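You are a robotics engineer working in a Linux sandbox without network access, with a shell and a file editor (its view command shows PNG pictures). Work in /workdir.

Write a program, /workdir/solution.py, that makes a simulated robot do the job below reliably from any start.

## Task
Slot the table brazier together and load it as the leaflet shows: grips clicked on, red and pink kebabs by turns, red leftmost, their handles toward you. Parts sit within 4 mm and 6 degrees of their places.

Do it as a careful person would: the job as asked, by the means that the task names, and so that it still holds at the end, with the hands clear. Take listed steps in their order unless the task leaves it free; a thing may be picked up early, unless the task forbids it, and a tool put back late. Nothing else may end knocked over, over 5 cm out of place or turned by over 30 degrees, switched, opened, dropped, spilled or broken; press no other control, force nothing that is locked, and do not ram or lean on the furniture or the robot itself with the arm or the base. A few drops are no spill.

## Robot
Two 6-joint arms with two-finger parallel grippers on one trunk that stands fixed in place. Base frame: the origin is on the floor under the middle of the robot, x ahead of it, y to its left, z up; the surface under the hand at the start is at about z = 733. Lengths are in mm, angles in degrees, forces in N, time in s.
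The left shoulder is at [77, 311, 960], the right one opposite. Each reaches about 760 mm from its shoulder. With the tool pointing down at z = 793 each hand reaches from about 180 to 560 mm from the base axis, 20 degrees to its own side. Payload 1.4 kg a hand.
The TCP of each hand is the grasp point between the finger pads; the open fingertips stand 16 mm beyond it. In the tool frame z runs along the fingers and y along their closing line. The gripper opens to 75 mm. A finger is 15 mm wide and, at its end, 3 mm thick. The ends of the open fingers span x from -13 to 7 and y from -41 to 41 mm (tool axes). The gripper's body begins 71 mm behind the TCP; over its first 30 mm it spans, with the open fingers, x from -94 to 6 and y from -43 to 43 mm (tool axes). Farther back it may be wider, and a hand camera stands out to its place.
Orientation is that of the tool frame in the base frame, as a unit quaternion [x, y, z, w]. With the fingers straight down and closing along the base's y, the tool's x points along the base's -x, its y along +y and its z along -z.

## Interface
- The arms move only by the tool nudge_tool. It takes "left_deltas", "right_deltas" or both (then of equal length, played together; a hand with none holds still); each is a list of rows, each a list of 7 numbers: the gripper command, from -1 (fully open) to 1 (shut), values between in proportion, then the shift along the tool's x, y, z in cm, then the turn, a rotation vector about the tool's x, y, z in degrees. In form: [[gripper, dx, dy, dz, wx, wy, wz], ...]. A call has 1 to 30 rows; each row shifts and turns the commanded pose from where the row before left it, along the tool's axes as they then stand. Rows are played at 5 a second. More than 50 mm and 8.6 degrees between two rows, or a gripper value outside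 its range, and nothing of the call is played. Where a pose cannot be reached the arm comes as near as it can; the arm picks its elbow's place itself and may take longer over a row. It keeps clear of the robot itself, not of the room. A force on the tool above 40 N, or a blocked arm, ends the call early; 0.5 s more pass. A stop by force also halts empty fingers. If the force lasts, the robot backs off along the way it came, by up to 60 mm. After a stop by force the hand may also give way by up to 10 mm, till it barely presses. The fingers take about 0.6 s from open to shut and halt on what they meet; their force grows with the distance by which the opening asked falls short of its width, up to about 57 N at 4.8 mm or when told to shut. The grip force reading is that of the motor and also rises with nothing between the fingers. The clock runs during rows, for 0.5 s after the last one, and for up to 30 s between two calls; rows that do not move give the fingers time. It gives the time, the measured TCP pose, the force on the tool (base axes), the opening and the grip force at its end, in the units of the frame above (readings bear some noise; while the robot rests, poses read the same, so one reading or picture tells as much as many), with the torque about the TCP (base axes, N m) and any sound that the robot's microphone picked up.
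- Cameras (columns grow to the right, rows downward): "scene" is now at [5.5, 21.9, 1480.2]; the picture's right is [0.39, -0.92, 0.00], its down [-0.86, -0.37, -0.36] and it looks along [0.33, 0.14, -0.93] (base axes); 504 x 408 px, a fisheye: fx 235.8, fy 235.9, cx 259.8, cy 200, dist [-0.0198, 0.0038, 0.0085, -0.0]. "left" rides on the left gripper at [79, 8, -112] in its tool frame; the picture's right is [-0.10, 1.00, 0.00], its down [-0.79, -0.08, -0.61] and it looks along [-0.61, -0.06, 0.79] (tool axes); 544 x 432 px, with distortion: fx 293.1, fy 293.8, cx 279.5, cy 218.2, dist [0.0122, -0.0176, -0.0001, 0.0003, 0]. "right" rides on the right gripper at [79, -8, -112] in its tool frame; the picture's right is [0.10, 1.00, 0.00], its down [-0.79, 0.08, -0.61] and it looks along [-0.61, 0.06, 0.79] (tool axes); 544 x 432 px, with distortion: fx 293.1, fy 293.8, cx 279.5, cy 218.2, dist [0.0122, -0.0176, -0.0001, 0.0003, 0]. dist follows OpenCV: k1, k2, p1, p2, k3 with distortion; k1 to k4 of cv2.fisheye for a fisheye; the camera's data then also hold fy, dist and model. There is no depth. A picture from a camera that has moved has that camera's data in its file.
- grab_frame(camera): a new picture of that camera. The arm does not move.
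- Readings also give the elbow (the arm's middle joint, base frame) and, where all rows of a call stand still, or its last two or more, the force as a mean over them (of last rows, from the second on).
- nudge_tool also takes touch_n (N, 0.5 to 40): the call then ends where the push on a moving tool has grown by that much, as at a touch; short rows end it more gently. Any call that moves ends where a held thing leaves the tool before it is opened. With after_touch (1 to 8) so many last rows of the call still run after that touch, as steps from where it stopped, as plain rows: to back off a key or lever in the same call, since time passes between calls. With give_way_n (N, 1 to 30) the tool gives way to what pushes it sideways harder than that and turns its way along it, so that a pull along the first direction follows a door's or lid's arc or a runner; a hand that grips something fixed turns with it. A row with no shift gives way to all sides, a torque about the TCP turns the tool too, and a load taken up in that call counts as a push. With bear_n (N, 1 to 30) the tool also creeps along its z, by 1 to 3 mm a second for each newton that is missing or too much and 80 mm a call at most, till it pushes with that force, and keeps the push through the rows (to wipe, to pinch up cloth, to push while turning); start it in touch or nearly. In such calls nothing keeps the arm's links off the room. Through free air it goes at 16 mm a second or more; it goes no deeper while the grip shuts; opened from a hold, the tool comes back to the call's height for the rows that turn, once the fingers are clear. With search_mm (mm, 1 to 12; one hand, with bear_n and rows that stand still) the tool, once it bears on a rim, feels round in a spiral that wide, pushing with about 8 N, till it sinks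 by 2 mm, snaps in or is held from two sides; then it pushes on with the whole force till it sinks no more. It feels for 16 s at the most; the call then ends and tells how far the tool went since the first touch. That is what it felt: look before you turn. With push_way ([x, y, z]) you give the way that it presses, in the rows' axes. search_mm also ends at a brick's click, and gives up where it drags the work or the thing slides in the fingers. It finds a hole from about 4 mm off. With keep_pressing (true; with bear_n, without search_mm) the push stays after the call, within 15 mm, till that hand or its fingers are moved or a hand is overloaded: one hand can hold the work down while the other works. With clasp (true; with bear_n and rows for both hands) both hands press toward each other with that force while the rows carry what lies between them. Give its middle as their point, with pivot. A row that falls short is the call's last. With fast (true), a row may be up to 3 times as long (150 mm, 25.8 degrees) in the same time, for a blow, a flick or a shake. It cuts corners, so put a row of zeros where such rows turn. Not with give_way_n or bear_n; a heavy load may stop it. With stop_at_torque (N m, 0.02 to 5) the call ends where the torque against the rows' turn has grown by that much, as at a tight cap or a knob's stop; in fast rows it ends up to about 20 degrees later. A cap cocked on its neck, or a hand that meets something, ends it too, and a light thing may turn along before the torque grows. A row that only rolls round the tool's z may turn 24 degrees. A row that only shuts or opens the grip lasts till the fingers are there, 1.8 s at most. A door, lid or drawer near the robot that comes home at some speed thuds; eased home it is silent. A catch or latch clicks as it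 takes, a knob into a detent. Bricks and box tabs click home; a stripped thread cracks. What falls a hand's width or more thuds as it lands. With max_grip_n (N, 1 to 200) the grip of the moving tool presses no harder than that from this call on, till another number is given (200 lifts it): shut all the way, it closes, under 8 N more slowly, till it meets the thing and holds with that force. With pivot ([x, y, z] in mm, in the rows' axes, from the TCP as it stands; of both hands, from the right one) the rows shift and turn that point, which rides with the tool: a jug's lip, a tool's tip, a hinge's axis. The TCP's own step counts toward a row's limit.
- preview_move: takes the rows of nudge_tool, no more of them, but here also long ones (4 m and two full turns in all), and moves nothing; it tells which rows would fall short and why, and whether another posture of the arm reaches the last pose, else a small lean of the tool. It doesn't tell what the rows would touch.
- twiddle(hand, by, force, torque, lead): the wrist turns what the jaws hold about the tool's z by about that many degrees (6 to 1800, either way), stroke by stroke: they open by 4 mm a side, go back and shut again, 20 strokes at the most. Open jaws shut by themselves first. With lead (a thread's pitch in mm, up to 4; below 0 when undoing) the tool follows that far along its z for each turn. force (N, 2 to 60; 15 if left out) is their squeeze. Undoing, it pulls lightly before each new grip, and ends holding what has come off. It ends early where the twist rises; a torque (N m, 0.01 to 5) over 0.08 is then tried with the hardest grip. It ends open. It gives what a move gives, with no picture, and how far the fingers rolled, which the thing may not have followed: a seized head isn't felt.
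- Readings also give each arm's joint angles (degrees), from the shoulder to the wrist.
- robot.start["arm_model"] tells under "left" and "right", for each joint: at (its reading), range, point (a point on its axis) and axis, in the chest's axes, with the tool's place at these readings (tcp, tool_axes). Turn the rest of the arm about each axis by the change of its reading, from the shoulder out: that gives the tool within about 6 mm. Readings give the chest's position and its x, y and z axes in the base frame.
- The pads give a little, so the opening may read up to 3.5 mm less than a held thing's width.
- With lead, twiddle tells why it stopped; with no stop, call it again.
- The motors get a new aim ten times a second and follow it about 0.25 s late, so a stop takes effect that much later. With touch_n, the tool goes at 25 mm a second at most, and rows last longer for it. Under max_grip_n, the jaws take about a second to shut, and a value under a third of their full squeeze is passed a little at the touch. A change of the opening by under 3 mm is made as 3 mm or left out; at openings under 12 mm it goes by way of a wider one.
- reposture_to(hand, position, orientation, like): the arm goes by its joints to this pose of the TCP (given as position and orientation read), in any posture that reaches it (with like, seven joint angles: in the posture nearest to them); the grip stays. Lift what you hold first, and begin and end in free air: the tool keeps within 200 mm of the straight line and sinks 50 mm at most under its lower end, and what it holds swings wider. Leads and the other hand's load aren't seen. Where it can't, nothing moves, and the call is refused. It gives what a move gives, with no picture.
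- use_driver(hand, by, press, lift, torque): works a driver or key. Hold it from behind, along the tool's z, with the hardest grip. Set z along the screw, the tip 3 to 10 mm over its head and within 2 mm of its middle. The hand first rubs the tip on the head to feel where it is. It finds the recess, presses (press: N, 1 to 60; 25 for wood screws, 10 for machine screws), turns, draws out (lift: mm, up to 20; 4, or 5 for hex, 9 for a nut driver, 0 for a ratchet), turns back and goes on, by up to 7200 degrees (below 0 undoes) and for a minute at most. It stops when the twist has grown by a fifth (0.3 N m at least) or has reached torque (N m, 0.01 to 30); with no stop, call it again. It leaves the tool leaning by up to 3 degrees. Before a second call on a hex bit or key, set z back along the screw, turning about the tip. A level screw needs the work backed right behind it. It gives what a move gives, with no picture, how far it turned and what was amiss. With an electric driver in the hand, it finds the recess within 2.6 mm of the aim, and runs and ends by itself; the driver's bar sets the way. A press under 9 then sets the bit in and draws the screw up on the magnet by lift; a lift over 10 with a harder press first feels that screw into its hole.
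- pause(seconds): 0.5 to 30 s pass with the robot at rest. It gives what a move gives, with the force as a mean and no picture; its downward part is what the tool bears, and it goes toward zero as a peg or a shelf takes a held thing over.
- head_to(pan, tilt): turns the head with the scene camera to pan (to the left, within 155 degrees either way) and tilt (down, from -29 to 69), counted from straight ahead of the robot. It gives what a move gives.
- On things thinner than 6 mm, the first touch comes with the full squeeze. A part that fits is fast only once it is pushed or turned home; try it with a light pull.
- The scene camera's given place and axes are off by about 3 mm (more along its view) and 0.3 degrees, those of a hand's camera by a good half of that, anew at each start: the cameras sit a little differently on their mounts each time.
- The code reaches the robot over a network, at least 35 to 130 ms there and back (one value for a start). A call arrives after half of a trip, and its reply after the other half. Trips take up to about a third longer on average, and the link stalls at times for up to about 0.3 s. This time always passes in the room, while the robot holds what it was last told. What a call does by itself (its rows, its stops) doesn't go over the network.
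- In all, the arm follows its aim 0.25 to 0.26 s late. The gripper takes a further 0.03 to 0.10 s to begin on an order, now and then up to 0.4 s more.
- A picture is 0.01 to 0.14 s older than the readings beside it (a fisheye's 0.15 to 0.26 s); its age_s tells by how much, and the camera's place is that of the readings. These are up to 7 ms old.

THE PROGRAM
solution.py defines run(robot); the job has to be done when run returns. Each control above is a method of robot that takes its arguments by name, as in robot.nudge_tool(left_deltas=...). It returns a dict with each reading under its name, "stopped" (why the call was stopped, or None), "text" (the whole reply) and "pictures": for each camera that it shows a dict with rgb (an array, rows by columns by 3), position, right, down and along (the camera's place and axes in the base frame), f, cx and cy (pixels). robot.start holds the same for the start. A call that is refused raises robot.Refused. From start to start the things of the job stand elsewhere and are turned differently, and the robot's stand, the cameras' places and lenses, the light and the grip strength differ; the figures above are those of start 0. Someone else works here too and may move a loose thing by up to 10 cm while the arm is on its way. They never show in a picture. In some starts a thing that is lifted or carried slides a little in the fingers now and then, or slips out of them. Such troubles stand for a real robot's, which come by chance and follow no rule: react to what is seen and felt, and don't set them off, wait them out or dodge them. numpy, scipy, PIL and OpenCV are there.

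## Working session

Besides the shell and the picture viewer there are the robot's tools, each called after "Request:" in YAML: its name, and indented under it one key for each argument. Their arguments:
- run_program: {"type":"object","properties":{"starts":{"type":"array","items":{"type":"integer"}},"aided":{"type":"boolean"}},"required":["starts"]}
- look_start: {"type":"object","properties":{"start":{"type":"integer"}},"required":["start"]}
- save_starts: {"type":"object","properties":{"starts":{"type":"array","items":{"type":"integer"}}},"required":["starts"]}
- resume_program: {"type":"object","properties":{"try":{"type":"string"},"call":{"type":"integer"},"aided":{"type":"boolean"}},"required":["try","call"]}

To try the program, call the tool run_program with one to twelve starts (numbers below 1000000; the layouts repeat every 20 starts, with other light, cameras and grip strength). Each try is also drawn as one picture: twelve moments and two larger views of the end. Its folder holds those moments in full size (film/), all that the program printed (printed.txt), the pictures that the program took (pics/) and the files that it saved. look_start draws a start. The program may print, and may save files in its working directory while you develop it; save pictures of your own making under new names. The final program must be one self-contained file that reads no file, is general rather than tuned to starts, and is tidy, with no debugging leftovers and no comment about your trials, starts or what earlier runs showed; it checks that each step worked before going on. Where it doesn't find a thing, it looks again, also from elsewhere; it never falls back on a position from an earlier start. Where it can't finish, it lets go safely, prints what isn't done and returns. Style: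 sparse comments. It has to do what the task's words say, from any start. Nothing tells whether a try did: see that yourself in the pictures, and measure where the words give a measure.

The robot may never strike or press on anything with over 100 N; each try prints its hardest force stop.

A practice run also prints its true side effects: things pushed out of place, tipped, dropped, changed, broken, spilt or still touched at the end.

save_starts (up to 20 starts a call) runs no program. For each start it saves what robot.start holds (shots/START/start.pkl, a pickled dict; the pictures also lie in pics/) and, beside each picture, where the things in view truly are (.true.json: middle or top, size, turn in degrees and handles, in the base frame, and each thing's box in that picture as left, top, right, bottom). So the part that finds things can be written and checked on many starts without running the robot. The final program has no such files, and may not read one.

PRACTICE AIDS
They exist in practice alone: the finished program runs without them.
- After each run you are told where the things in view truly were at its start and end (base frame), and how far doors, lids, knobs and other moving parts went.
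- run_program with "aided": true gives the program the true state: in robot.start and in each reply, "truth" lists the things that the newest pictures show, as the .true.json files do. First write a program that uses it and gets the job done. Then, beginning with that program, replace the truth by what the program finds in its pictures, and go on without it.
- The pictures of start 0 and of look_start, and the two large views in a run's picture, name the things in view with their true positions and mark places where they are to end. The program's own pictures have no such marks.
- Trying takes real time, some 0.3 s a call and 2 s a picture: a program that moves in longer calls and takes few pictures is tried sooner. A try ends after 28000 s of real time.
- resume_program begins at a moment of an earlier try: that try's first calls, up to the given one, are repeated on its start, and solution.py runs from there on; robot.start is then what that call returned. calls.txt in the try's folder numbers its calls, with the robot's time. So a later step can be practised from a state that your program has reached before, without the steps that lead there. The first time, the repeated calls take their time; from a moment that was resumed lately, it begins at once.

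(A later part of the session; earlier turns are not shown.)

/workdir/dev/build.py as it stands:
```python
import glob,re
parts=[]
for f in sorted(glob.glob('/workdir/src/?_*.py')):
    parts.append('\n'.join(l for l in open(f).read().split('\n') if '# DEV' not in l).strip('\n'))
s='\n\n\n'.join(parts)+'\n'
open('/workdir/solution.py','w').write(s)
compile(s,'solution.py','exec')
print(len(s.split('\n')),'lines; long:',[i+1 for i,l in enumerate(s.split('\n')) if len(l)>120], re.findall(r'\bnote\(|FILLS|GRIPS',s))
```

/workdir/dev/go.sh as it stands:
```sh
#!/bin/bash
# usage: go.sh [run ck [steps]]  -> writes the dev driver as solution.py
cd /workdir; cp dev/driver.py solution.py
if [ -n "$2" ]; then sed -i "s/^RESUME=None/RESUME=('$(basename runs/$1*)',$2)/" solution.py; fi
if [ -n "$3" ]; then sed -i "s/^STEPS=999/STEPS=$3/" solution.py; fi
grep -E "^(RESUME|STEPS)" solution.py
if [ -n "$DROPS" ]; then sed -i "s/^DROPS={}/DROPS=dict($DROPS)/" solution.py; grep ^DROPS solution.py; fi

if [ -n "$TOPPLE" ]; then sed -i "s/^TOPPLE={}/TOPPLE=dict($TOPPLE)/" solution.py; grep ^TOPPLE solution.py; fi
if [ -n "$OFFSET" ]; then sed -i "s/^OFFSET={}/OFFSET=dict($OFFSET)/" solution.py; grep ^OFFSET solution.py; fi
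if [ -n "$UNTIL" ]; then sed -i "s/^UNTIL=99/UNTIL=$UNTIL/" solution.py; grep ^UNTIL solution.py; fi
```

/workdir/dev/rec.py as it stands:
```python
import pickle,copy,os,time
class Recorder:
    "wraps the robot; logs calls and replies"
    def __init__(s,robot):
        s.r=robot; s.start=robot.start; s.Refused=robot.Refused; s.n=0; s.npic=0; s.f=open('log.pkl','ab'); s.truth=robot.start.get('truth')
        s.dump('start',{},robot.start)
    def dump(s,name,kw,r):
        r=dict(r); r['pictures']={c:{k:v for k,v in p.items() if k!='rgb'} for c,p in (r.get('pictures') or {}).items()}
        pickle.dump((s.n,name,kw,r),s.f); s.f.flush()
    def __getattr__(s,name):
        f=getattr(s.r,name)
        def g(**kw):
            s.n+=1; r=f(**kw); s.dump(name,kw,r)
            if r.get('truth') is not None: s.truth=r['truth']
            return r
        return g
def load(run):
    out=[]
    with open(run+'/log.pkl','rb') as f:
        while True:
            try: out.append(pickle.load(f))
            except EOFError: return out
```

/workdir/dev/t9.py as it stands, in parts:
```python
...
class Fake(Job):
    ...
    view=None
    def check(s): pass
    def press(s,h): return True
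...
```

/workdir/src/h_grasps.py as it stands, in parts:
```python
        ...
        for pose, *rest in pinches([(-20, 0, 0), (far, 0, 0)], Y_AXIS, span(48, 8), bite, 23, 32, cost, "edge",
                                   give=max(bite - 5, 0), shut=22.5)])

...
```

```bash
cd /workdir; grep -nE "grate at|along|straight|reconsider|setback|closed" runs/087_start425/dev.log | cut -c1-150 | head -50; cd dev; python3 t104.py 087 grate; sed -i 's/^    def check(s): pass/    def check(s): pass\n    def centre_grate(s): s.centred=True/' t9.py; grep -c centre_grate t9.py
```

```text
5:    closed 5.8 55.8 [ 0.7  0.3 -0.4 -0.2 -0.  -0. ]
32:    grate at [ 1.1  3.   0.2  0.2  0.1 -0.5] [0.7 0.2 0.3 0.1 0.1 0.1]
35:    closed 5.8 55.9 [ 1.3 -0.2 -0.4  0.   0.1  0.2]
36:    along [ 1.5  2.5 -0.4  0.  -0.  -0.3]
37:    along [-0.5  1.   1.7  0.4  0.1 -0.4]
39:    straightened [ 1.6 -0.9  0.1  0.1 -0.1 -0.8]
44:    closed 35.4 16.4 [-1.2 -0.7 -0.6  0.1  0.1  0.3]
69:    closed 35.4 16.3 [-0.6 -0.3 -0.  -0.   0.1 -0.1]
97:    closed 59.2 56.1 [-1.1  1.5 -1.6 -0.1 -0.   0.2]
106:    closed 12.5 55.6 [-1.4 -0.2  0.5  0.  -0.  -0.3]
132:    closed 59.2 55.9 [-0.  -0.1 -0.5  0.1  0.1 -0.2]
144:    closed 12.2 55.6 [-1.8 -1.  -1.2 -0.1 -0.1 -0. ]
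157:    closed 12.2 55.7 [-0.4 -0.5  0.2 -0.1 -0.1  0.1]
180:    closed 14.8 20.9 [ 1.1 -0.4  0.4  0.3 -0.1 -0. ]
197:    closed 14.8 21.6 [ 0.4 -0.1 -0.7 -0.1  0.2 -0. ]
214:    closed 14.8 21.0 [ 0.9  1.1  0.  -0.1  0.1 -0.2]
231:    closed 22.3 6.7 [ 1.1  1.3 -0.3 -0.1  0.2  0. ]
250:    closed 23.2 5.3 [ 0.4  0.1  0.2  0.2  0.2 -0.1]
267:    closed 23.2 5.0 [ 0.3  1.2 -0.4  0.   0.5 -0.2]
278:    along [ 1.6  0.2 -0.1  0.1 -0.2 -0.3]
425 247:(-1.0,-2.0) 265:(-1.0,+1.0)  bel [['0.7', '0.2']]
1
```

```bash
cd /workdir; sed -i 's/shut=22.5)/shut=22.8)/' src/h_grasps.py; grep -n "shut=" src/h_grasps.py | cut -c1-140; python3 dev/build.py; awk 'length>120{print FILENAME": "FNR": "length}' solution.py; cp solution.py bak/solution_ctx24a.py; bash dev/go.sh
```

```text
16:def grasp(pose, held, style, cost, width, opening, give=0.0, run=12.0, push=0.0, lift=40.0, force=200, shut=0.0):
99:                                   give=max(bite - 5, 0), shut=22.8)])
2968 lines; long: [] []
RESUME=None
STEPS=999
```

Request:
run_program:
  starts: [432,433,434,435,436,437,438,439,440,441,448,449]
  aided: true

```text
start 432: the program ran to its end; ended at 1272 s after 701 calls; force stops 0; side effects: none; picture: runs/088_start432/film.png
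truly, at the start (base frame, mm): brazier base middle [473.0, -1.0, 747.0], turned 86.0 degrees; brazier end plate middle [500.0, 330.0, 801.0], turned -90.0 degrees; notched side plate middle [390.0, 330.0, 776.0], turned -90.0 degrees; brazier end plate middle [668.0, 298.0, 744.0], turned 88.0 degrees; notched side plate middle [445.0, 330.0, 776.0], turned -90.0 degrees; coal grate middle [284.0, 351.0, 749.0], turned -91.0 degrees; charcoal briquette middle [241.0, 88.0, 749.0], turned 134.0 degrees; charcoal briquette middle [268.0, -118.0, 749.0], turned -50.0 degrees; lamb cube kebab middle [441.0, -228.0, 751.0], turned -87.0 degrees; minced kebab middle [446.0, -322.0, 751.0], turned -87.0 degrees; lamb cube kebab middle [444.0, -275.0, 751.0], turned -87.0 degrees; minced kebab middle [455.0, -462.0, 751.0], turned -87.0 degrees; lamb cube kebab middle [452.0, -415.0, 751.0], turned -87.0 degrees; minced kebab middle [449.0, -368.0, 751.0], turned -87.0 degrees; wooden carrying grip middle [230.0, -224.0, 739.0], turned -77.0 degrees; wooden carrying grip middle [239.0, -435.0, 739.0], turned 37.0 degrees
truly, at the end (base frame, mm): brazier base middle [466.0, 16.0, 747.0], turned 103.0 degrees; brazier end plate middle [437.0, 135.0, 803.0], turned -167.0 degrees; notched side plate middle [402.0, 2.0, 809.0], turned 103.0 degrees; brazier end plate middle [494.0, -101.0, 804.0], turned 13.0 degrees; notched side plate middle [529.0, 32.0, 809.0], turned -77.0 degrees; coal grate middle [464.0, 17.0, 791.0], turned -77.0 degrees; charcoal briquette middle [482.0, -50.0, 794.0], turned 103.0 degrees; charcoal briquette middle [450.0, 84.0, 795.0], turned -77.0 degrees; lamb cube kebab middle [427.0, 28.0, 839.0], turned -77.0 degrees; minced kebab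 middle [434.0, -9.0, 839.0], turned -77.0 degrees; lamb cube kebab middle [444.0, -47.0, 839.0], turned -77.0 degrees; minced kebab middle [419.0, 64.0, 839.0], turned -76.0 degrees; lamb cube kebab middle [411.0, 101.0, 839.0], turned -77.0 degrees; minced kebab middle [454.0, -83.0, 839.0], turned -77.0 degrees; wooden carrying grip middle [493.0, -101.0, 863.0], turned -167.0 degrees; wooden carrying grip middle [437.0, 135.0, 863.0], turned -167.0 degrees
setback: end_plate1 has slipped out of the fingers
setback: briquette2 has slipped out of the fingers
setback: pink_kebab2 has slipped out of the fingers
the brazier is assembled and loaded
MEASURED worst 3.0 mm (pink), 1 deg
tilt 1

start 433: the program ran to its end; ended at 879 s after 510 calls; force stops 0; side effects: none; picture: runs/088_start433/film.png
truly, at the start (base frame, mm): brazier base middle [493.0, 84.0, 747.0], turned -91.0 degrees; brazier end plate middle [484.0, 408.0, 801.0], turned 87.0 degrees; notched side plate middle [390.0, 430.0, 776.0], turned -90.0 degrees; brazier end plate middle [690.0, 450.0, 744.0], turned -127.0 degrees; notched side plate middle [445.0, 430.0, 776.0], turned -90.0 degrees; coal grate middle [263.0, 472.0, 749.0], turned -86.0 degrees; charcoal briquette middle [304.0, 217.0, 749.0], turned -64.0 degrees; charcoal briquette middle [312.0, -7.0, 749.0], turned 77.0 degrees; lamb cube kebab middle [471.0, -147.0, 751.0], turned -84.0 degrees; minced kebab middle [481.0, -240.0, 751.0], turned -84.0 degrees; lamb cube kebab middle [476.0, -194.0, 751.0], turned -84.0 degrees; minced kebab middle [494.0, -381.0, 751.0], turned -84.0 degrees; lamb cube kebab middle [490.0, -334.0, 751.0], turned -84.0 degrees; minced kebab middle [485.0, -287.0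, 751.0], turned -84.0 degrees; wooden carrying grip middle [231.0, -12.0, 739.0], turned 81.0 degrees; wooden carrying grip middle [278.0, -148.0, 746.0], turned -64.0 degrees
truly, at the end (base frame, mm): brazier base middle [479.0, 73.0, 747.0], turned -91.0 degrees; brazier end plate middle [482.0, 195.0, 803.0], turned -1.0 degrees; notched side plate middle [415.0, 74.0, 808.0], turned 89.0 degrees; brazier end plate middle [477.0, -49.0, 803.0], turned 179.0 degrees; notched side plate middle [545.0, 72.0, 808.0], turned 89.0 degrees; coal grate middle [478.0, 74.0, 791.0], turned -91.0 degrees; charcoal briquette middle [480.0, 141.0, 795.0], turned -91.0 degrees; charcoal briquette middle [477.0, 5.0, 795.0], turned 89.0 degrees; lamb cube kebab middle [446.0, 169.0, 839.0], turned -91.0 degrees; minced kebab middle [443.0, -21.0, 839.0], turned -91.0 degrees; lamb cube kebab middle [442.0, 17.0, 839.0], turned -91.0 degrees; minced kebab middle [446.0, 131.0, 839.0], turned -91.0 degrees; lamb cube kebab middle [443.0, 93.0, 839.0], turned -91.0 degrees; minced kebab middle [444.0, 55.0, 839.0], turned -91.0 degrees; wooden carrying grip middle [477.0, -49.0, 863.0], turned -2.0 degrees; wooden carrying grip middle [482.0, 195.0, 863.0], turned -2.0 degrees
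the brazier is assembled and loaded
MEASURED worst 1.4 mm (red), 1 deg
tilt 0

start 434: the program ran to its end; ended at 871 s after 523 calls; force stops 0; side effects: none; picture: runs/088_start434/film.png
truly, at the start (base frame, mm): brazier base middle [507.0, 110.0, 747.0], turned -88.0 degrees; brazier end plate middle [550.0, 430.0, 801.0], turned -90.0 degrees; notched side plate middle [440.0, 430.0, 776.0], turned -90.0 degrees; brazier end plate middle [605.0, 430.0, 801.0], turned -90.0 degrees; notched side plate middle [495.0, 430.0, 776.0], turned -90.0 degrees; coal grate middle [337.0, 403.0, 749.0], turned -88.0 degrees; charcoal briquette middle [317.0, 172.0, 749.0], turned 111.0 degrees; charcoal briquette middle [330.0, -14.0, 749.0], turned 30.0 degrees; lamb cube kebab middle [495.0, -148.0, 751.0], turned -92.0 degrees; minced kebab middle [492.0, -242.0, 751.0], turned -92.0 degrees; lamb cube kebab middle [493.0, -195.0, 751.0], turned -92.0 degrees; minced kebab middle [488.0, -383.0, 751.0], turned -92.0 degrees; lamb cube kebab middle [489.0, -336.0, 751.0], turned -92.0 degrees; minced kebab middle [491.0, -289.0, 751.0], turned -92.0 degrees; wooden carrying grip middle [304.0, -167.0, 739.0], turned 66.0 degrees; wooden carrying grip middle [281.0, -275.0, 746.0], turned -63.0 degrees
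truly, at the end (base frame, mm): brazier base middle [499.0, 84.0, 747.0], turned -76.0 degrees; brazier end plate middle [469.0, 202.0, 803.0], turned 14.0 degrees; notched side plate middle [435.0, 69.0, 808.0], turned 104.0 degrees; brazier end plate middle [527.0, -35.0, 803.0], turned -166.0 degrees; notched side plate middle [561.0, 99.0, 808.0], turned 104.0 degrees; coal grate middle [499.0, 85.0, 791.0], turned -76.0 degrees; charcoal briquette middle [516.0, 17.0, 795.0], turned 104.0 degrees; charcoal briquette middle [482.0, 149.0, 795.0], turned -76.0 degrees; lamb cube kebab middle [458.0, 93.0, 839.0], turned -76.0 degrees; minced kebab middle [468.0, 56.0, 839.0], turned -76.0 degrees; lamb cube kebab middle [443.0, 169.0, 839.0], turned -76.0 degrees; minced kebab middle [451.0, 130.0, 839.0], turned -76.0 degrees; lamb cube kebab middle [478.0, 20.0, 839.0], turned -76.0 degrees; minced kebab middle [486.0, -16.0, 839.0], turned -76.0 degrees; wooden carrying grip middle [527.0, -34.0, 863.0], turned -166.0 degrees; wooden carrying grip middle [469.0, 202.0, 863.0], turned 14.0 degrees
the brazier is assembled and loaded
MEASURED worst 2.7 mm (red), 0 deg
tilt 0

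start 435: the program ran to its end; ended at 1021 s after 590 calls; force stops 0; side effects: none; picture: runs/088_start435/film.png
truly, at the start (base frame, mm): brazier base middle [516.0, 77.0, 747.0], turned -172.0 degrees; brazier end plate middle [550.0, 380.0, 801.0], turned -90.0 degrees; notched side plate middle [440.0, 380.0, 776.0], turned -90.0 degrees; brazier end plate middle [681.0, 407.0, 744.0], turned -63.0 degrees; notched side plate middle [495.0, 380.0, 776.0], turned -90.0 degrees; coal grate middle [327.0, 332.0, 749.0], turned 90.0 degrees; charcoal briquette middle [292.0, 134.0, 749.0], turned 95.0 degrees; charcoal briquette middle [303.0, -223.0, 749.0], turned 88.0 degrees; lamb cube kebab middle [487.0, -159.0, 751.0], turned -74.0 degrees; minced kebab middle [513.0, -250.0, 751.0], turned -74.0 degrees; lamb cube kebab middle [500.0, -205.0, 751.0], turned -74.0 degrees; minced kebab middle [551.0, -386.0, 751.0], turned -74.0 degrees; lamb cube kebab middle [539.0, -340.0, 751.0], turned -74.0 degrees; minced kebab middle [526.0, -295.0, 751.0], turned -74.0 degrees; wooden carrying grip middle [285.0, -68.0, 739.0], turned -127.0 degrees; wooden carrying grip middle [264.0, -321.0, 746.0], turned -91.0 degrees
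truly, at the end (base frame, mm): brazier base middle [488.0, 63.0, 747.0], turned -78.0 degrees; brazier end plate middle [462.0, 182.0, 803.0], turned -168.0 degrees; notched side plate middle [424.0, 49.0, 808.0], turned 102.0 degrees; brazier end plate middle [513.0, -57.0, 803.0], turned 12.0 degrees; notched side plate middle [552.0, 77.0, 808.0], turned 102.0 degrees; coal grate middle [488.0, 64.0, 791.0], turned 102.0 degrees; charcoal briquette middle [473.0, 130.0, 795.0], turned 102.0 degrees; charcoal briquette middle [504.0, -2.0, 795.0], turned 102.0 degrees; lamb cube kebab middle [466.0, 0.0, 839.0], turned -78.0 degrees; minced kebab middle [458.0, 37.0, 839.0], turned -78.0 degrees; lamb cube kebab middle [449.0, 73.0, 839.0], turned -78.0 degrees; minced kebab middle [442.0, 112.0, 839.0], turned -78.0 degrees; lamb cube kebab middle [435.0, 149.0, 839.0], turned -78.0 degrees; minced kebab middle [475.0, -38.0, 839.0], turned -78.0 degrees; wooden carrying grip middle [462.0, 182.0, 863.0], turned -169.0 degrees; wooden carrying grip middle [513.0, -56.0, 863.0], turned 12.0 degrees
the brazier is assembled and loaded
MEASURED worst 2.4 mm (briq), 1 deg
tilt 0

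start 436: the program ran to its end; ended at 1032 s after 587 calls; force stops 0; side effects: none; picture: runs/088_start436/film.png
truly, at the start (base frame, mm): brazier base middle [531.0, 50.0, 747.0], turned -94.0 degrees; brazier end plate middle [663.0, 389.0, 749.0], turned 91.0 degrees; notched side plate middle [440.0, 380.0, 776.0], turned -90.0 degrees; brazier end plate middle [620.0, 495.0, 759.0], turned -89.0 degrees; notched side plate middle [495.0, 380.0, 776.0], turned -90.0 degrees; coal grate middle [322.0, 345.0, 749.0], turned -86.0 degrees; charcoal briquette middle [305.0, 74.0, 749.0], turned 28.0 degrees; charcoal briquette middle [359.0, -66.0, 749.0], turned -111.0 degrees; lamb cube kebab middle [493.0, -205.0, 751.0], turned -78.0 degrees; minced kebab middle [512.0, -297.0, 751.0], turned -78.0 degrees; lamb cube kebab middle [503.0, -251.0, 751.0], turned -78.0 degrees; minced kebab middle [540.0, -435.0, 751.0], turned -78.0 degrees; lamb cube kebab middle [531.0, -389.0, 751.0], turned -78.0 degrees; minced kebab middle [521.0, -343.0, 751.0], turned -78.0 degrees; wooden carrying grip middle [280.0, -121.0, 746.0], turned -99.0 degrees; wooden carrying grip middle [291.0, -287.0, 746.0], turned -64.0 degrees
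truly, at the end (base frame, mm): brazier base middle [507.0, 58.0, 747.0], turned -80.0 degrees; brazier end plate middle [527.0, -62.0, 803.0], turned 10.0 degrees; notched side plate middle [442.0, 47.0, 808.0], turned 100.0 degrees; brazier end plate middle [485.0, 178.0, 803.0], turned 10.0 degrees; notched side plate middle [570.0, 70.0, 808.0], turned 100.0 degrees; coal grate middle [506.0, 60.0, 791.0], turned -80.0 degrees; charcoal briquette middle [518.0, -7.0, 795.0], turned -80.0 degrees; charcoal briquette middle [495.0, 126.0, 795.0], turned -80.0 degrees; lamb cube kebab middle [481.0, -4.0, 839.0], turned -80.0 degrees; minced kebab middle [477.0, 34.0, 839.0], turned -80.0 degrees; lamb cube kebab middle [469.0, 71.0, 839.0], turned -80.0 degrees; minced kebab middle [462.0, 108.0, 839.0], turned -80.0 degrees; lamb cube kebab middle [458.0, 146.0, 839.0], turned -80.0 degrees; minced kebab middle [487.0, -41.0, 839.0], turned -80.0 degrees; wooden carrying grip middle [485.0, 178.0, 863.0], turned 10.0 degrees; wooden carrying grip middle [527.0, -62.0, 863.0], turned 9.0 degrees
setback: lost sight of grate
setback: lost sight of grip1
setback: lost sight of grip1
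setback: lost sight of grip2
the brazier is assembled and loaded
MEASURED worst 2.2 mm (grate), 1 deg
tilt 0

start 437: the program ran to its end; ended at 1082 s after 605 calls; force stops 0; side effects: none; picture: runs/088_start437/film.png
truly, at the start (base frame, mm): brazier base middle [491.0, 90.0, 747.0], turned -86.0 degrees; brazier end plate middle [586.0, 416.0, 768.0], turned 89.0 degrees; notched side plate middle [390.0, 430.0, 776.0], turned -90.0 degrees; brazier end plate middle [666.0, 442.0, 744.0], turned -91.0 degrees; notched side plate middle [445.0, 430.0, 776.0], turned -90.0 degrees; coal grate middle [283.0, 458.0, 749.0], turned 71.0 degrees; charcoal briquette middle [303.0, 169.0, 749.0], turned 125.0 degrees; charcoal briquette middle [253.0, 55.0, 749.0], turned 5.0 degrees; lamb cube kebab middle [447.0, -130.0, 751.0], turned -90.0 degrees; minced kebab middle [447.0, -224.0, 751.0], turned -90.0 degrees; lamb cube kebab middle [447.0, -177.0, 751.0], turned -90.0 degrees; minced kebab middle [448.0, -365.0, 751.0], turned -90.0 degrees; lamb cube kebab middle [448.0, -318.0, 751.0], turned -90.0 degrees; minced kebab middle [448.0, -271.0, 751.0], turned -90.0 degrees; wooden carrying grip middle [240.0, -21.0, 739.0], turned 140.0 degrees; wooden carrying grip middle [241.0, -164.0, 739.0], turned 149.0 degrees
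truly, at the end (base frame, mm): brazier base middle [478.0, 89.0, 747.0], turned -86.0 degrees; brazier end plate middle [469.0, 211.0, 803.0], turned -176.0 degrees; notched side plate middle [413.0, 84.0, 808.0], turned 94.0 degrees; brazier end plate middle [487.0, -32.0, 803.0], turned -176.0 degrees; notched side plate middle [543.0, 94.0, 808.0], turned 94.0 degrees; coal grate middle [478.0, 90.0, 791.0], turned 94.0 degrees; charcoal briquette middle [472.0, 156.0, 795.0], turned 94.0 degrees; charcoal briquette middle [482.0, 22.0, 795.0], turned -86.0 degrees; lamb cube kebab middle [437.0, 181.0, 839.0], turned -86.0 degrees; minced kebab middle [445.0, 68.0, 839.0], turned -85.0 degrees; lamb cube kebab middle [442.0, 105.0, 839.0], turned -86.0 degrees; minced kebab middle [438.0, 143.0, 839.0], turned -85.0 degrees; lamb cube kebab middle [447.0, 29.0, 839.0], turned -86.0 degrees; minced kebab middle [450.0, -8.0, 839.0], turned -85.0 degrees; wooden carrying grip middle [469.0, 211.0, 863.0], turned -176.0 degrees; wooden carrying grip middle [487.0, -32.0, 863.0], turned 4.0 degrees
setback: no way there
the brazier is assembled and loaded
MEASURED worst 1.3 mm (briq), 1 deg
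tilt 0

start 438: the program ran to its end; ended at 1083 s after 618 calls; force stops 0; side effects: none; picture: runs/088_start438/film.png
truly, at the start (base frame, mm): brazier base middle [562.0, 18.0, 747.0], turned -91.0 degrees; brazier end plate middle [600.0, 330.0, 801.0], turned -90.0 degrees; notched side plate middle [490.0, 330.0, 776.0], turned -90.0 degrees; brazier end plate middle [717.0, 358.0, 753.0], turned -88.0 degrees; notched side plate middle [545.0, 330.0, 776.0], turned -90.0 degrees; coal grate middle [369.0, 251.0, 749.0], turned -95.0 degrees; charcoal briquette middle [370.0, 94.0, 749.0], turned 175.0 degrees; charcoal briquette middle [379.0, -13.0, 749.0], turned -48.0 degrees; lamb cube kebab middle [528.0, -222.0, 751.0], turned -95.0 degrees; minced kebab middle [520.0, -316.0, 751.0], turned -95.0 degrees; lamb cube kebab middle [524.0, -269.0, 751.0], turned -95.0 degrees; minced kebab middle [508.0, -457.0, 751.0], turned -95.0 degrees; lamb cube kebab middle [512.0, -410.0, 751.0], turned -95.0 degrees; minced kebab middle [516.0, -363.0, 751.0], turned -95.0 degrees; wooden carrying grip middle [319.0, -190.0, 739.0], turned 95.0 degrees; wooden carrying grip middle [328.0, -313.0, 746.0], turned -76.0 degrees
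truly, at the end (base frame, mm): brazier base middle [471.0, 4.0, 747.0], turned -77.0 degrees; brazier end plate middle [445.0, 123.0, 803.0], turned -167.0 degrees; notched side plate middle [408.0, -10.0, 808.0], turned 103.0 degrees; brazier end plate middle [498.0, -115.0, 803.0], turned -167.0 degrees; notched side plate middle [535.0, 18.0, 808.0], turned 103.0 degrees; coal grate middle [472.0, 4.0, 791.0], turned -77.0 degrees; charcoal briquette middle [457.0, 71.0, 795.0], turned 103.0 degrees; charcoal briquette middle [486.0, -63.0, 795.0], turned 103.0 degrees; lamb cube kebab middle [451.0, -59.0, 839.0], turned -77.0 degrees; minced kebab middle [440.0, -23.0, 839.0], turned -77.0 degrees; lamb cube kebab middle [416.0, 88.0, 839.0], turned -77.0 degrees; minced kebab middle [459.0, -96.0, 839.0], turned -77.0 degrees; lamb cube kebab middle [432.0, 15.0, 839.0], turned -77.0 degrees; minced kebab middle [424.0, 51.0, 839.0], turned -77.0 degrees; wooden carrying grip middle [498.0, -115.0, 863.0], turned 13.0 degrees; wooden carrying grip middle [445.0, 123.0, 863.0], turned 12.0 degrees
the brazier is assembled and loaded
MEASURED worst 1.8 mm (red), 1 deg
tilt 0

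start 439: the program ran to its end; ended at 1028 s after 565 calls; force stops 0; side effects: none; picture: runs/088_start439/film.png
truly, at the start (base frame, mm): brazier base middle [527.0, 58.0, 747.0], turned -93.0 degrees; brazier end plate middle [550.0, 380.0, 801.0], turned -90.0 degrees; notched side plate middle [440.0, 380.0, 776.0], turned -90.0 degrees; brazier end plate middle [688.0, 409.0, 744.0], turned -76.0 degrees; notched side plate middle [495.0, 380.0, 776.0], turned -90.0 degrees; coal grate middle [319.0, 430.0, 749.0], turned -88.0 degrees; charcoal briquette middle [360.0, -56.0, 749.0], turned 69.0 degrees; charcoal briquette middle [299.0, 97.0, 749.0], turned 174.0 degrees; lamb cube kebab middle [504.0, -218.0, 751.0], turned -84.0 degrees; minced kebab middle [514.0, -312.0, 751.0], turned -84.0 degrees; lamb cube kebab middle [509.0, -265.0, 751.0], turned -84.0 degrees; minced kebab middle [528.0, -452.0, 751.0], turned -84.0 degrees; lamb cube kebab middle [523.0, -405.0, 751.0], turned -84.0 degrees; minced kebab middle [519.0, -358.0, 751.0], turned -84.0 degrees; wooden carrying grip middle [308.0, -206.0, 739.0], turned 64.0 degrees; wooden carrying grip middle [273.0, -313.0, 746.0], turned -94.0 degrees
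truly, at the end (base frame, mm): brazier base middle [496.0, 54.0, 747.0], turned -78.0 degrees; brazier end plate middle [472.0, 173.0, 803.0], turned -168.0 degrees; notched side plate middle [432.0, 41.0, 808.0], turned 102.0 degrees; brazier end plate middle [521.0, -65.0, 803.0], turned 12.0 degrees; notched side plate middle [560.0, 67.0, 808.0], turned 102.0 degrees; coal grate middle [496.0, 54.0, 791.0], turned -78.0 degrees; charcoal briquette middle [483.0, 120.0, 795.0], turned -78.0 degrees; charcoal briquette middle [510.0, -12.0, 795.0], turned 102.0 degrees; lamb cube kebab middle [459.0, 66.0, 839.0], turned -78.0 degrees; minced kebab middle [466.0, 29.0, 839.0], turned -78.0 degrees; lamb cube kebab middle [442.0, 141.0, 839.0], turned -78.0 degrees; minced kebab middle [480.0, -47.0, 839.0], turned -78.0 degrees; lamb cube kebab middle [474.0, -9.0, 839.0], turned -78.0 degrees; minced kebab middle [451.0, 102.0, 839.0], turned -78.0 degrees; wooden carrying grip middle [521.0, -65.0, 863.0], turned 12.0 degrees; wooden carrying grip middle [472.0, 173.0, 863.0], turned 11.0 degrees
the brazier is assembled and loaded
MEASURED worst 1.3 mm (pink), 1 deg
tilt 0

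start 440: the program ran to its end; ended at 927 s after 557 calls; force stops 0; side effects: none; picture: runs/088_start440/film.png
truly, at the start (base frame, mm): brazier base middle [517.0, 102.0, 747.0], turned -98.0 degrees; brazier end plate middle [729.0, 313.0, 762.0], turned 85.0 degrees; notched side plate middle [440.0, 430.0, 776.0], turned -90.0 degrees; brazier end plate middle [605.0, 430.0, 801.0], turned -90.0 degrees; notched side plate middle [495.0, 430.0, 776.0], turned -90.0 degrees; coal grate middle [313.0, 433.0, 749.0], turned 81.0 degrees; charcoal briquette middle [309.0, 244.0, 749.0], turned 134.0 degrees; charcoal briquette middle [319.0, -65.0, 749.0], turned 107.0 degrees; lamb cube kebab middle [556.0, -162.0, 751.0], turned -100.0 degrees; minced kebab middle [539.0, -255.0, 751.0], turned -100.0 degrees; lamb cube kebab middle [547.0, -208.0, 751.0], turned -100.0 degrees; minced kebab middle [513.0, -393.0, 751.0], turned -100.0 degrees; lamb cube kebab middle [522.0, -347.0, 751.0], turned -100.0 degrees; minced kebab middle [530.0, -301.0, 751.0], turned -100.0 degrees; wooden carrying grip middle [314.0, -158.0, 739.0], turned 44.0 degrees; wooden carrying grip middle [310.0, -246.0, 739.0], turned 115.0 degrees
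truly, at the end (base frame, mm): brazier base middle [498.0, 80.0, 747.0], turned -78.0 degrees; brazier end plate middle [524.0, -39.0, 803.0], turned 12.0 degrees; notched side plate middle [434.0, 67.0, 808.0], turned 102.0 degrees; brazier end plate middle [473.0, 199.0, 803.0], turned -168.0 degrees; notched side plate middle [562.0, 94.0, 808.0], turned 102.0 degrees; coal grate middle [498.0, 80.0, 791.0], turned 102.0 degrees; charcoal briquette middle [512.0, 14.0, 795.0], turned 102.0 degrees; charcoal briquette middle [486.0, 146.0, 795.0], turned 102.0 degrees; lamb cube kebab middle [445.0, 165.0, 839.0], turned -78.0 degrees; minced kebab middle [453.0, 129.0, 839.0], turned -78.0 degrees; lamb cube kebab middle [462.0, 92.0, 839.0], turned -78.0 degrees; minced kebab middle [466.0, 55.0, 839.0], turned -78.0 degrees; lamb cube kebab middle [475.0, 17.0, 839.0], turned -78.0 degrees; minced kebab middle [485.0, -19.0, 839.0], turned -78.0 degrees; wooden carrying grip middle [473.0, 199.0, 863.0], turned -168.0 degrees; wooden carrying grip middle [524.0, -39.0, 863.0], turned 12.0 degrees
the brazier is assembled and loaded
MEASURED worst 2.3 mm (red), 0 deg
tilt 0

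start 441: the program ran to its end; ended at 1089 s after 626 calls; force stops 0; side effects: none; picture: runs/088_start441/film.png
truly, at the start (base frame, mm): brazier base middle [561.0, -34.0, 747.0], turned 95.0 degrees; brazier end plate middle [550.0, 280.0, 801.0], turned -90.0 degrees; notched side plate middle [440.0, 280.0, 776.0], turned -90.0 degrees; brazier end plate middle [642.0, 371.0, 745.0], turned -62.0 degrees; notched side plate middle [495.0, 280.0, 776.0], turned -90.0 degrees; coal grate middle [350.0, 221.0, 749.0], turned -89.0 degrees; charcoal briquette middle [336.0, -72.0, 749.0], turned 138.0 degrees; charcoal briquette middle [283.0, -157.0, 749.0], turned -166.0 degrees; lamb cube kebab middle [503.0, -303.0, 751.0], turned -83.0 degrees; minced kebab middle [515.0, -397.0, 751.0], turned -83.0 degrees; lamb cube kebab middle [509.0, -350.0, 751.0], turned -83.0 degrees; minced kebab middle [532.0, -537.0, 751.0], turned -83.0 degrees; lamb cube kebab middle [526.0, -490.0, 751.0], turned -83.0 degrees; minced kebab middle [520.0, -443.0, 751.0], turned -83.0 degrees; wooden carrying grip middle [376.0, -173.0, 739.0], turned -2.0 degrees; wooden carrying grip middle [323.0, -462.0, 746.0], turned -102.0 degrees
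truly, at the end (base frame, mm): brazier base middle [467.0, -63.0, 747.0], turned 90.0 degrees; brazier end plate middle [468.0, 59.0, 803.0], turned 180.0 degrees; notched side plate middle [402.0, -63.0, 808.0], turned -90.0 degrees; brazier end plate middle [467.0, -185.0, 803.0], turned 0.0 degrees; notched side plate middle [532.0, -64.0, 808.0], turned -90.0 degrees; coal grate middle [467.0, -63.0, 791.0], turned -90.0 degrees; charcoal briquette middle [467.0, 4.0, 795.0], turned 90.0 degrees; charcoal briquette middle [465.0, -131.0, 795.0], turned -90.0 degrees; lamb cube kebab middle [432.0, 32.0, 839.0], turned -90.0 degrees; minced kebab middle [430.0, -7.0, 839.0], turned -90.0 degrees; lamb cube kebab middle [433.0, -44.0, 839.0], turned -90.0 degrees; minced kebab middle [430.0, -158.0, 839.0], turned -90.0 degrees; lamb cube kebab middle [432.0, -121.0, 839.0], turned -90.0 degrees; minced kebab middle [429.0, -81.0, 839.0], turned -90.0 degrees; wooden carrying grip middle [467.0, -185.0, 863.0], turned 0.0 degrees; wooden carrying grip middle [468.0, 58.0, 863.0], turned -1.0 degrees
setback: lost sight of briquette2
the brazier is assembled and loaded
MEASURED worst 3.0 mm (pink), 1 deg
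tilt 0

start 448: the program ran to its end; ended at 1050 s after 595 calls; force stops 0; side effects: none; picture: runs/088_start448/film.png
truly, at the start (base frame, mm): brazier base middle [519.0, 0.0, 747.0], turned -78.0 degrees; brazier end plate middle [550.0, 330.0, 801.0], turned -90.0 degrees; notched side plate middle [440.0, 330.0, 776.0], turned -90.0 degrees; brazier end plate middle [668.0, 365.0, 745.0], turned -57.0 degrees; notched side plate middle [495.0, 330.0, 776.0], turned -90.0 degrees; coal grate middle [346.0, 384.0, 749.0], turned -87.0 degrees; charcoal briquette middle [328.0, 198.0, 749.0], turned 99.0 degrees; charcoal briquette middle [316.0, 22.0, 749.0], turned 86.0 degrees; lamb cube kebab middle [535.0, -266.0, 751.0], turned -100.0 degrees; minced kebab middle [519.0, -358.0, 751.0], turned -100.0 degrees; lamb cube kebab middle [527.0, -312.0, 751.0], turned -100.0 degrees; minced kebab middle [496.0, -497.0, 751.0], turned -100.0 degrees; lamb cube kebab middle [503.0, -451.0, 751.0], turned -100.0 degrees; minced kebab middle [511.0, -405.0, 751.0], turned -100.0 degrees; wooden carrying grip middle [304.0, -88.0, 739.0], turned -142.0 degrees; wooden carrying grip middle [278.0, -228.0, 739.0], turned 148.0 degrees
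truly, at the end (base frame, mm): brazier base middle [483.0, -2.0, 747.0], turned -80.0 degrees; brazier end plate middle [460.0, 118.0, 803.0], turned -169.0 degrees; notched side plate middle [419.0, -14.0, 808.0], turned 100.0 degrees; brazier end plate middle [505.0, -122.0, 804.0], turned 11.0 degrees; notched side plate middle [546.0, 10.0, 808.0], turned 100.0 degrees; coal grate middle [481.0, -1.0, 791.0], turned -79.0 degrees; charcoal briquette middle [470.0, 64.0, 795.0], turned 102.0 degrees; lamb cube kebab middle [459.0, -64.0, 839.0], turned -79.0 degrees; minced kebab middle [452.0, -27.0, 839.0], turned -79.0 degrees; lamb cube kebab middle [429.0, 84.0, 839.0], turned -79.0 degrees; minced kebab middle [465.0, -102.0, 839.0], turned -79.0 degrees; lamb cube kebab middle [443.0, 10.0, 839.0], turned -79.0 degrees; minced kebab middle [437.0, 47.0, 839.0], turned -79.0 degrees; wooden carrying grip middle [460.0, 118.0, 863.0], turned -170.0 degrees; wooden carrying grip middle [504.0, -122.0, 863.0], turned 10.0 degrees; enamel kebab tray middle [515.0, -382.0, 739.0], turned -100.0 degrees
setback: lost sight of grip2
the brazier is assembled and loaded
MEASURED worst 2.3 mm (red), 2 deg
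tilt 0

start 449: the program ran to its end; ended at 1251 s after 727 calls; force stops 1, the hardest at 40 N; side effects: none; picture: runs/088_start449/film.png
truly, at the start (base frame, mm): brazier base middle [524.0, 94.0, 747.0], turned 172.0 degrees; brazier end plate middle [550.0, 380.0, 801.0], turned -90.0 degrees; notched side plate middle [440.0, 380.0, 776.0], turned -90.0 degrees; brazier end plate middle [701.0, 368.0, 744.0], turned -15.0 degrees; notched side plate middle [495.0, 380.0, 776.0], turned -90.0 degrees; coal grate middle [313.0, 384.0, 749.0], turned -87.0 degrees; charcoal briquette middle [302.0, 96.0, 749.0], turned -4.0 degrees; charcoal briquette middle [398.0, -73.0, 749.0], turned -175.0 degrees; lamb cube kebab middle [500.0, -198.0, 751.0], turned -88.0 degrees; minced kebab middle [503.0, -292.0, 751.0], turned -88.0 degrees; lamb cube kebab middle [501.0, -245.0, 751.0], turned -88.0 degrees; minced kebab middle [507.0, -433.0, 751.0], turned -88.0 degrees; lamb cube kebab middle [506.0, -386.0, 751.0], turned -88.0 degrees; minced kebab middle [504.0, -339.0, 751.0], turned -88.0 degrees; wooden carrying grip middle [293.0, -184.0, 739.0], turned 33.0 degrees; wooden carrying grip middle [311.0, -321.0, 739.0], turned 110.0 degrees
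truly, at the end (base frame, mm): brazier base middle [493.0, 42.0, 747.0], turned 98.0 degrees; brazier end plate middle [477.0, 163.0, 804.0], turned 8.0 degrees; notched side plate middle [429.0, 34.0, 808.0], turned 98.0 degrees; brazier end plate middle [509.0, -79.0, 803.0], turned 8.0 degrees; notched side plate middle [558.0, 51.0, 808.0], turned 98.0 degrees; coal grate middle [493.0, 41.0, 791.0], turned -82.0 degrees; charcoal briquette middle [502.0, -24.0, 795.0], turned 98.0 degrees; charcoal briquette middle [484.0, 109.0, 795.0], turned -82.0 degrees; lamb cube kebab middle [455.0, 56.0, 839.0], turned -82.0 degrees; minced kebab middle [461.0, 19.0, 839.0], turned -82.0 degrees; lamb cube kebab middle [464.0, -18.0, 839.0], turned -82.0 degrees; minced kebab middle [451.0, 93.0, 839.0], turned -82.0 degrees; lamb cube kebab middle [446.0, 132.0, 839.0], turned -82.0 degrees; minced kebab middle [471.0, -56.0, 839.0], turned -83.0 degrees; wooden carrying grip middle [477.0, 163.0, 863.0], turned -173.0 degrees; wooden carrying grip middle [509.0, -78.0, 863.0], turned 8.0 degrees
setback: red_kebab3 has slipped out of the fingers
the brazier is assembled and loaded
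MEASURED worst 2.1 mm (red), 1 deg
tilt 0
```

```bash
cd /workdir; ls; cd dev; python3 lg.py 088_start449 | grep -i -n stop | head -20
```

```text
bak
dev
pics
runs
shots
solution.py
src
start0
truths.txt
v
```

```bash
cd /workdir; python3 dev/build.py; wc -l solution.py; diff solution.py bak/solution_ctx24a.py | head; cat dev/measure.py
```

```text
2968 lines; long: [] []
2967 solution.py
import sys, numpy as np
# rows: base, end, side, end, side, grate, briq, briq, red, pink, red, pink, red, pink, grip, grip
KINDS="base end side end side grate briq briq red pink red pink red pink grip grip".split()
def check(label, text):
    v=np.array(text.replace(';',' ').split(),float).reshape(16,4)
    b=v[0]; yaw=((b[3]+90)%180)  # turn of the long axis away from +y
    yaw=yaw-180 if yaw>90 else yaw
    # refine the turn from the two end plates
    e=v[1,:2]-v[3,:2]; e=e*np.sign(e[1]); L=e/np.linalg.norm(e); F=np.array([L[1],-L[0]])
    places=dict(end=[(0,122,803.3),(0,-122,803.3)],side=[(65,0,808.3),(-65,0,808.3)],grate=[(0,0,791)],briq=[(0,68,795),(0,-68,795)],
      red=[(-35,y,839) for y in (95,19,-57)],pink=[(-35,y,839) for y in (57,-19,-95)],grip=[(0,122,863),(0,-122,863)])
    worst=(0,'');wa=0; used=set()
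    for k,r in zip(KINDS[1:],v[1:]):
        p=np.array([(r[:2]-b[:2])@F,(r[:2]-b[:2])@L,r[2]])
        d=[np.linalg.norm(p-q) for q in places[k]]; i=int(np.argmin(d)); assert (k,i) not in used; used.add((k,i))
        worst=max(worst,(d[i],k))
        ref={'end':90,'grip':90}.get(k,0)
        a=abs((r[3]-b[3]-ref+90)%180-90); wa=max(wa,a)
        if k in('red','pink'): assert abs(r[3]+90)<30
    print(label,'worst %.1f mm (%s), %.0f deg'%(*worst,wa))
if __name__=='__main__':
  for line in sys.stdin:
    if line.strip():
        a,t=line.split(':'); check(a,t)
```

```bash
cd /workdir; grep -n -i "stop" runs/088_start449/calls.txt | head; tail -30 runs/088_start449/printed.txt; grep -n -i "stop" runs/088_start449/dev.log | head
```

```text
setback: red_kebab3 has slipped out of the fingers
the brazier is assembled and loaded
MEASURED worst 2.1 mm (red), 1 deg
tilt 0
393:    stopped = self.follow(hand, path, speed, **options)
395:    stopped = self.play(hand, commands, **options)
```

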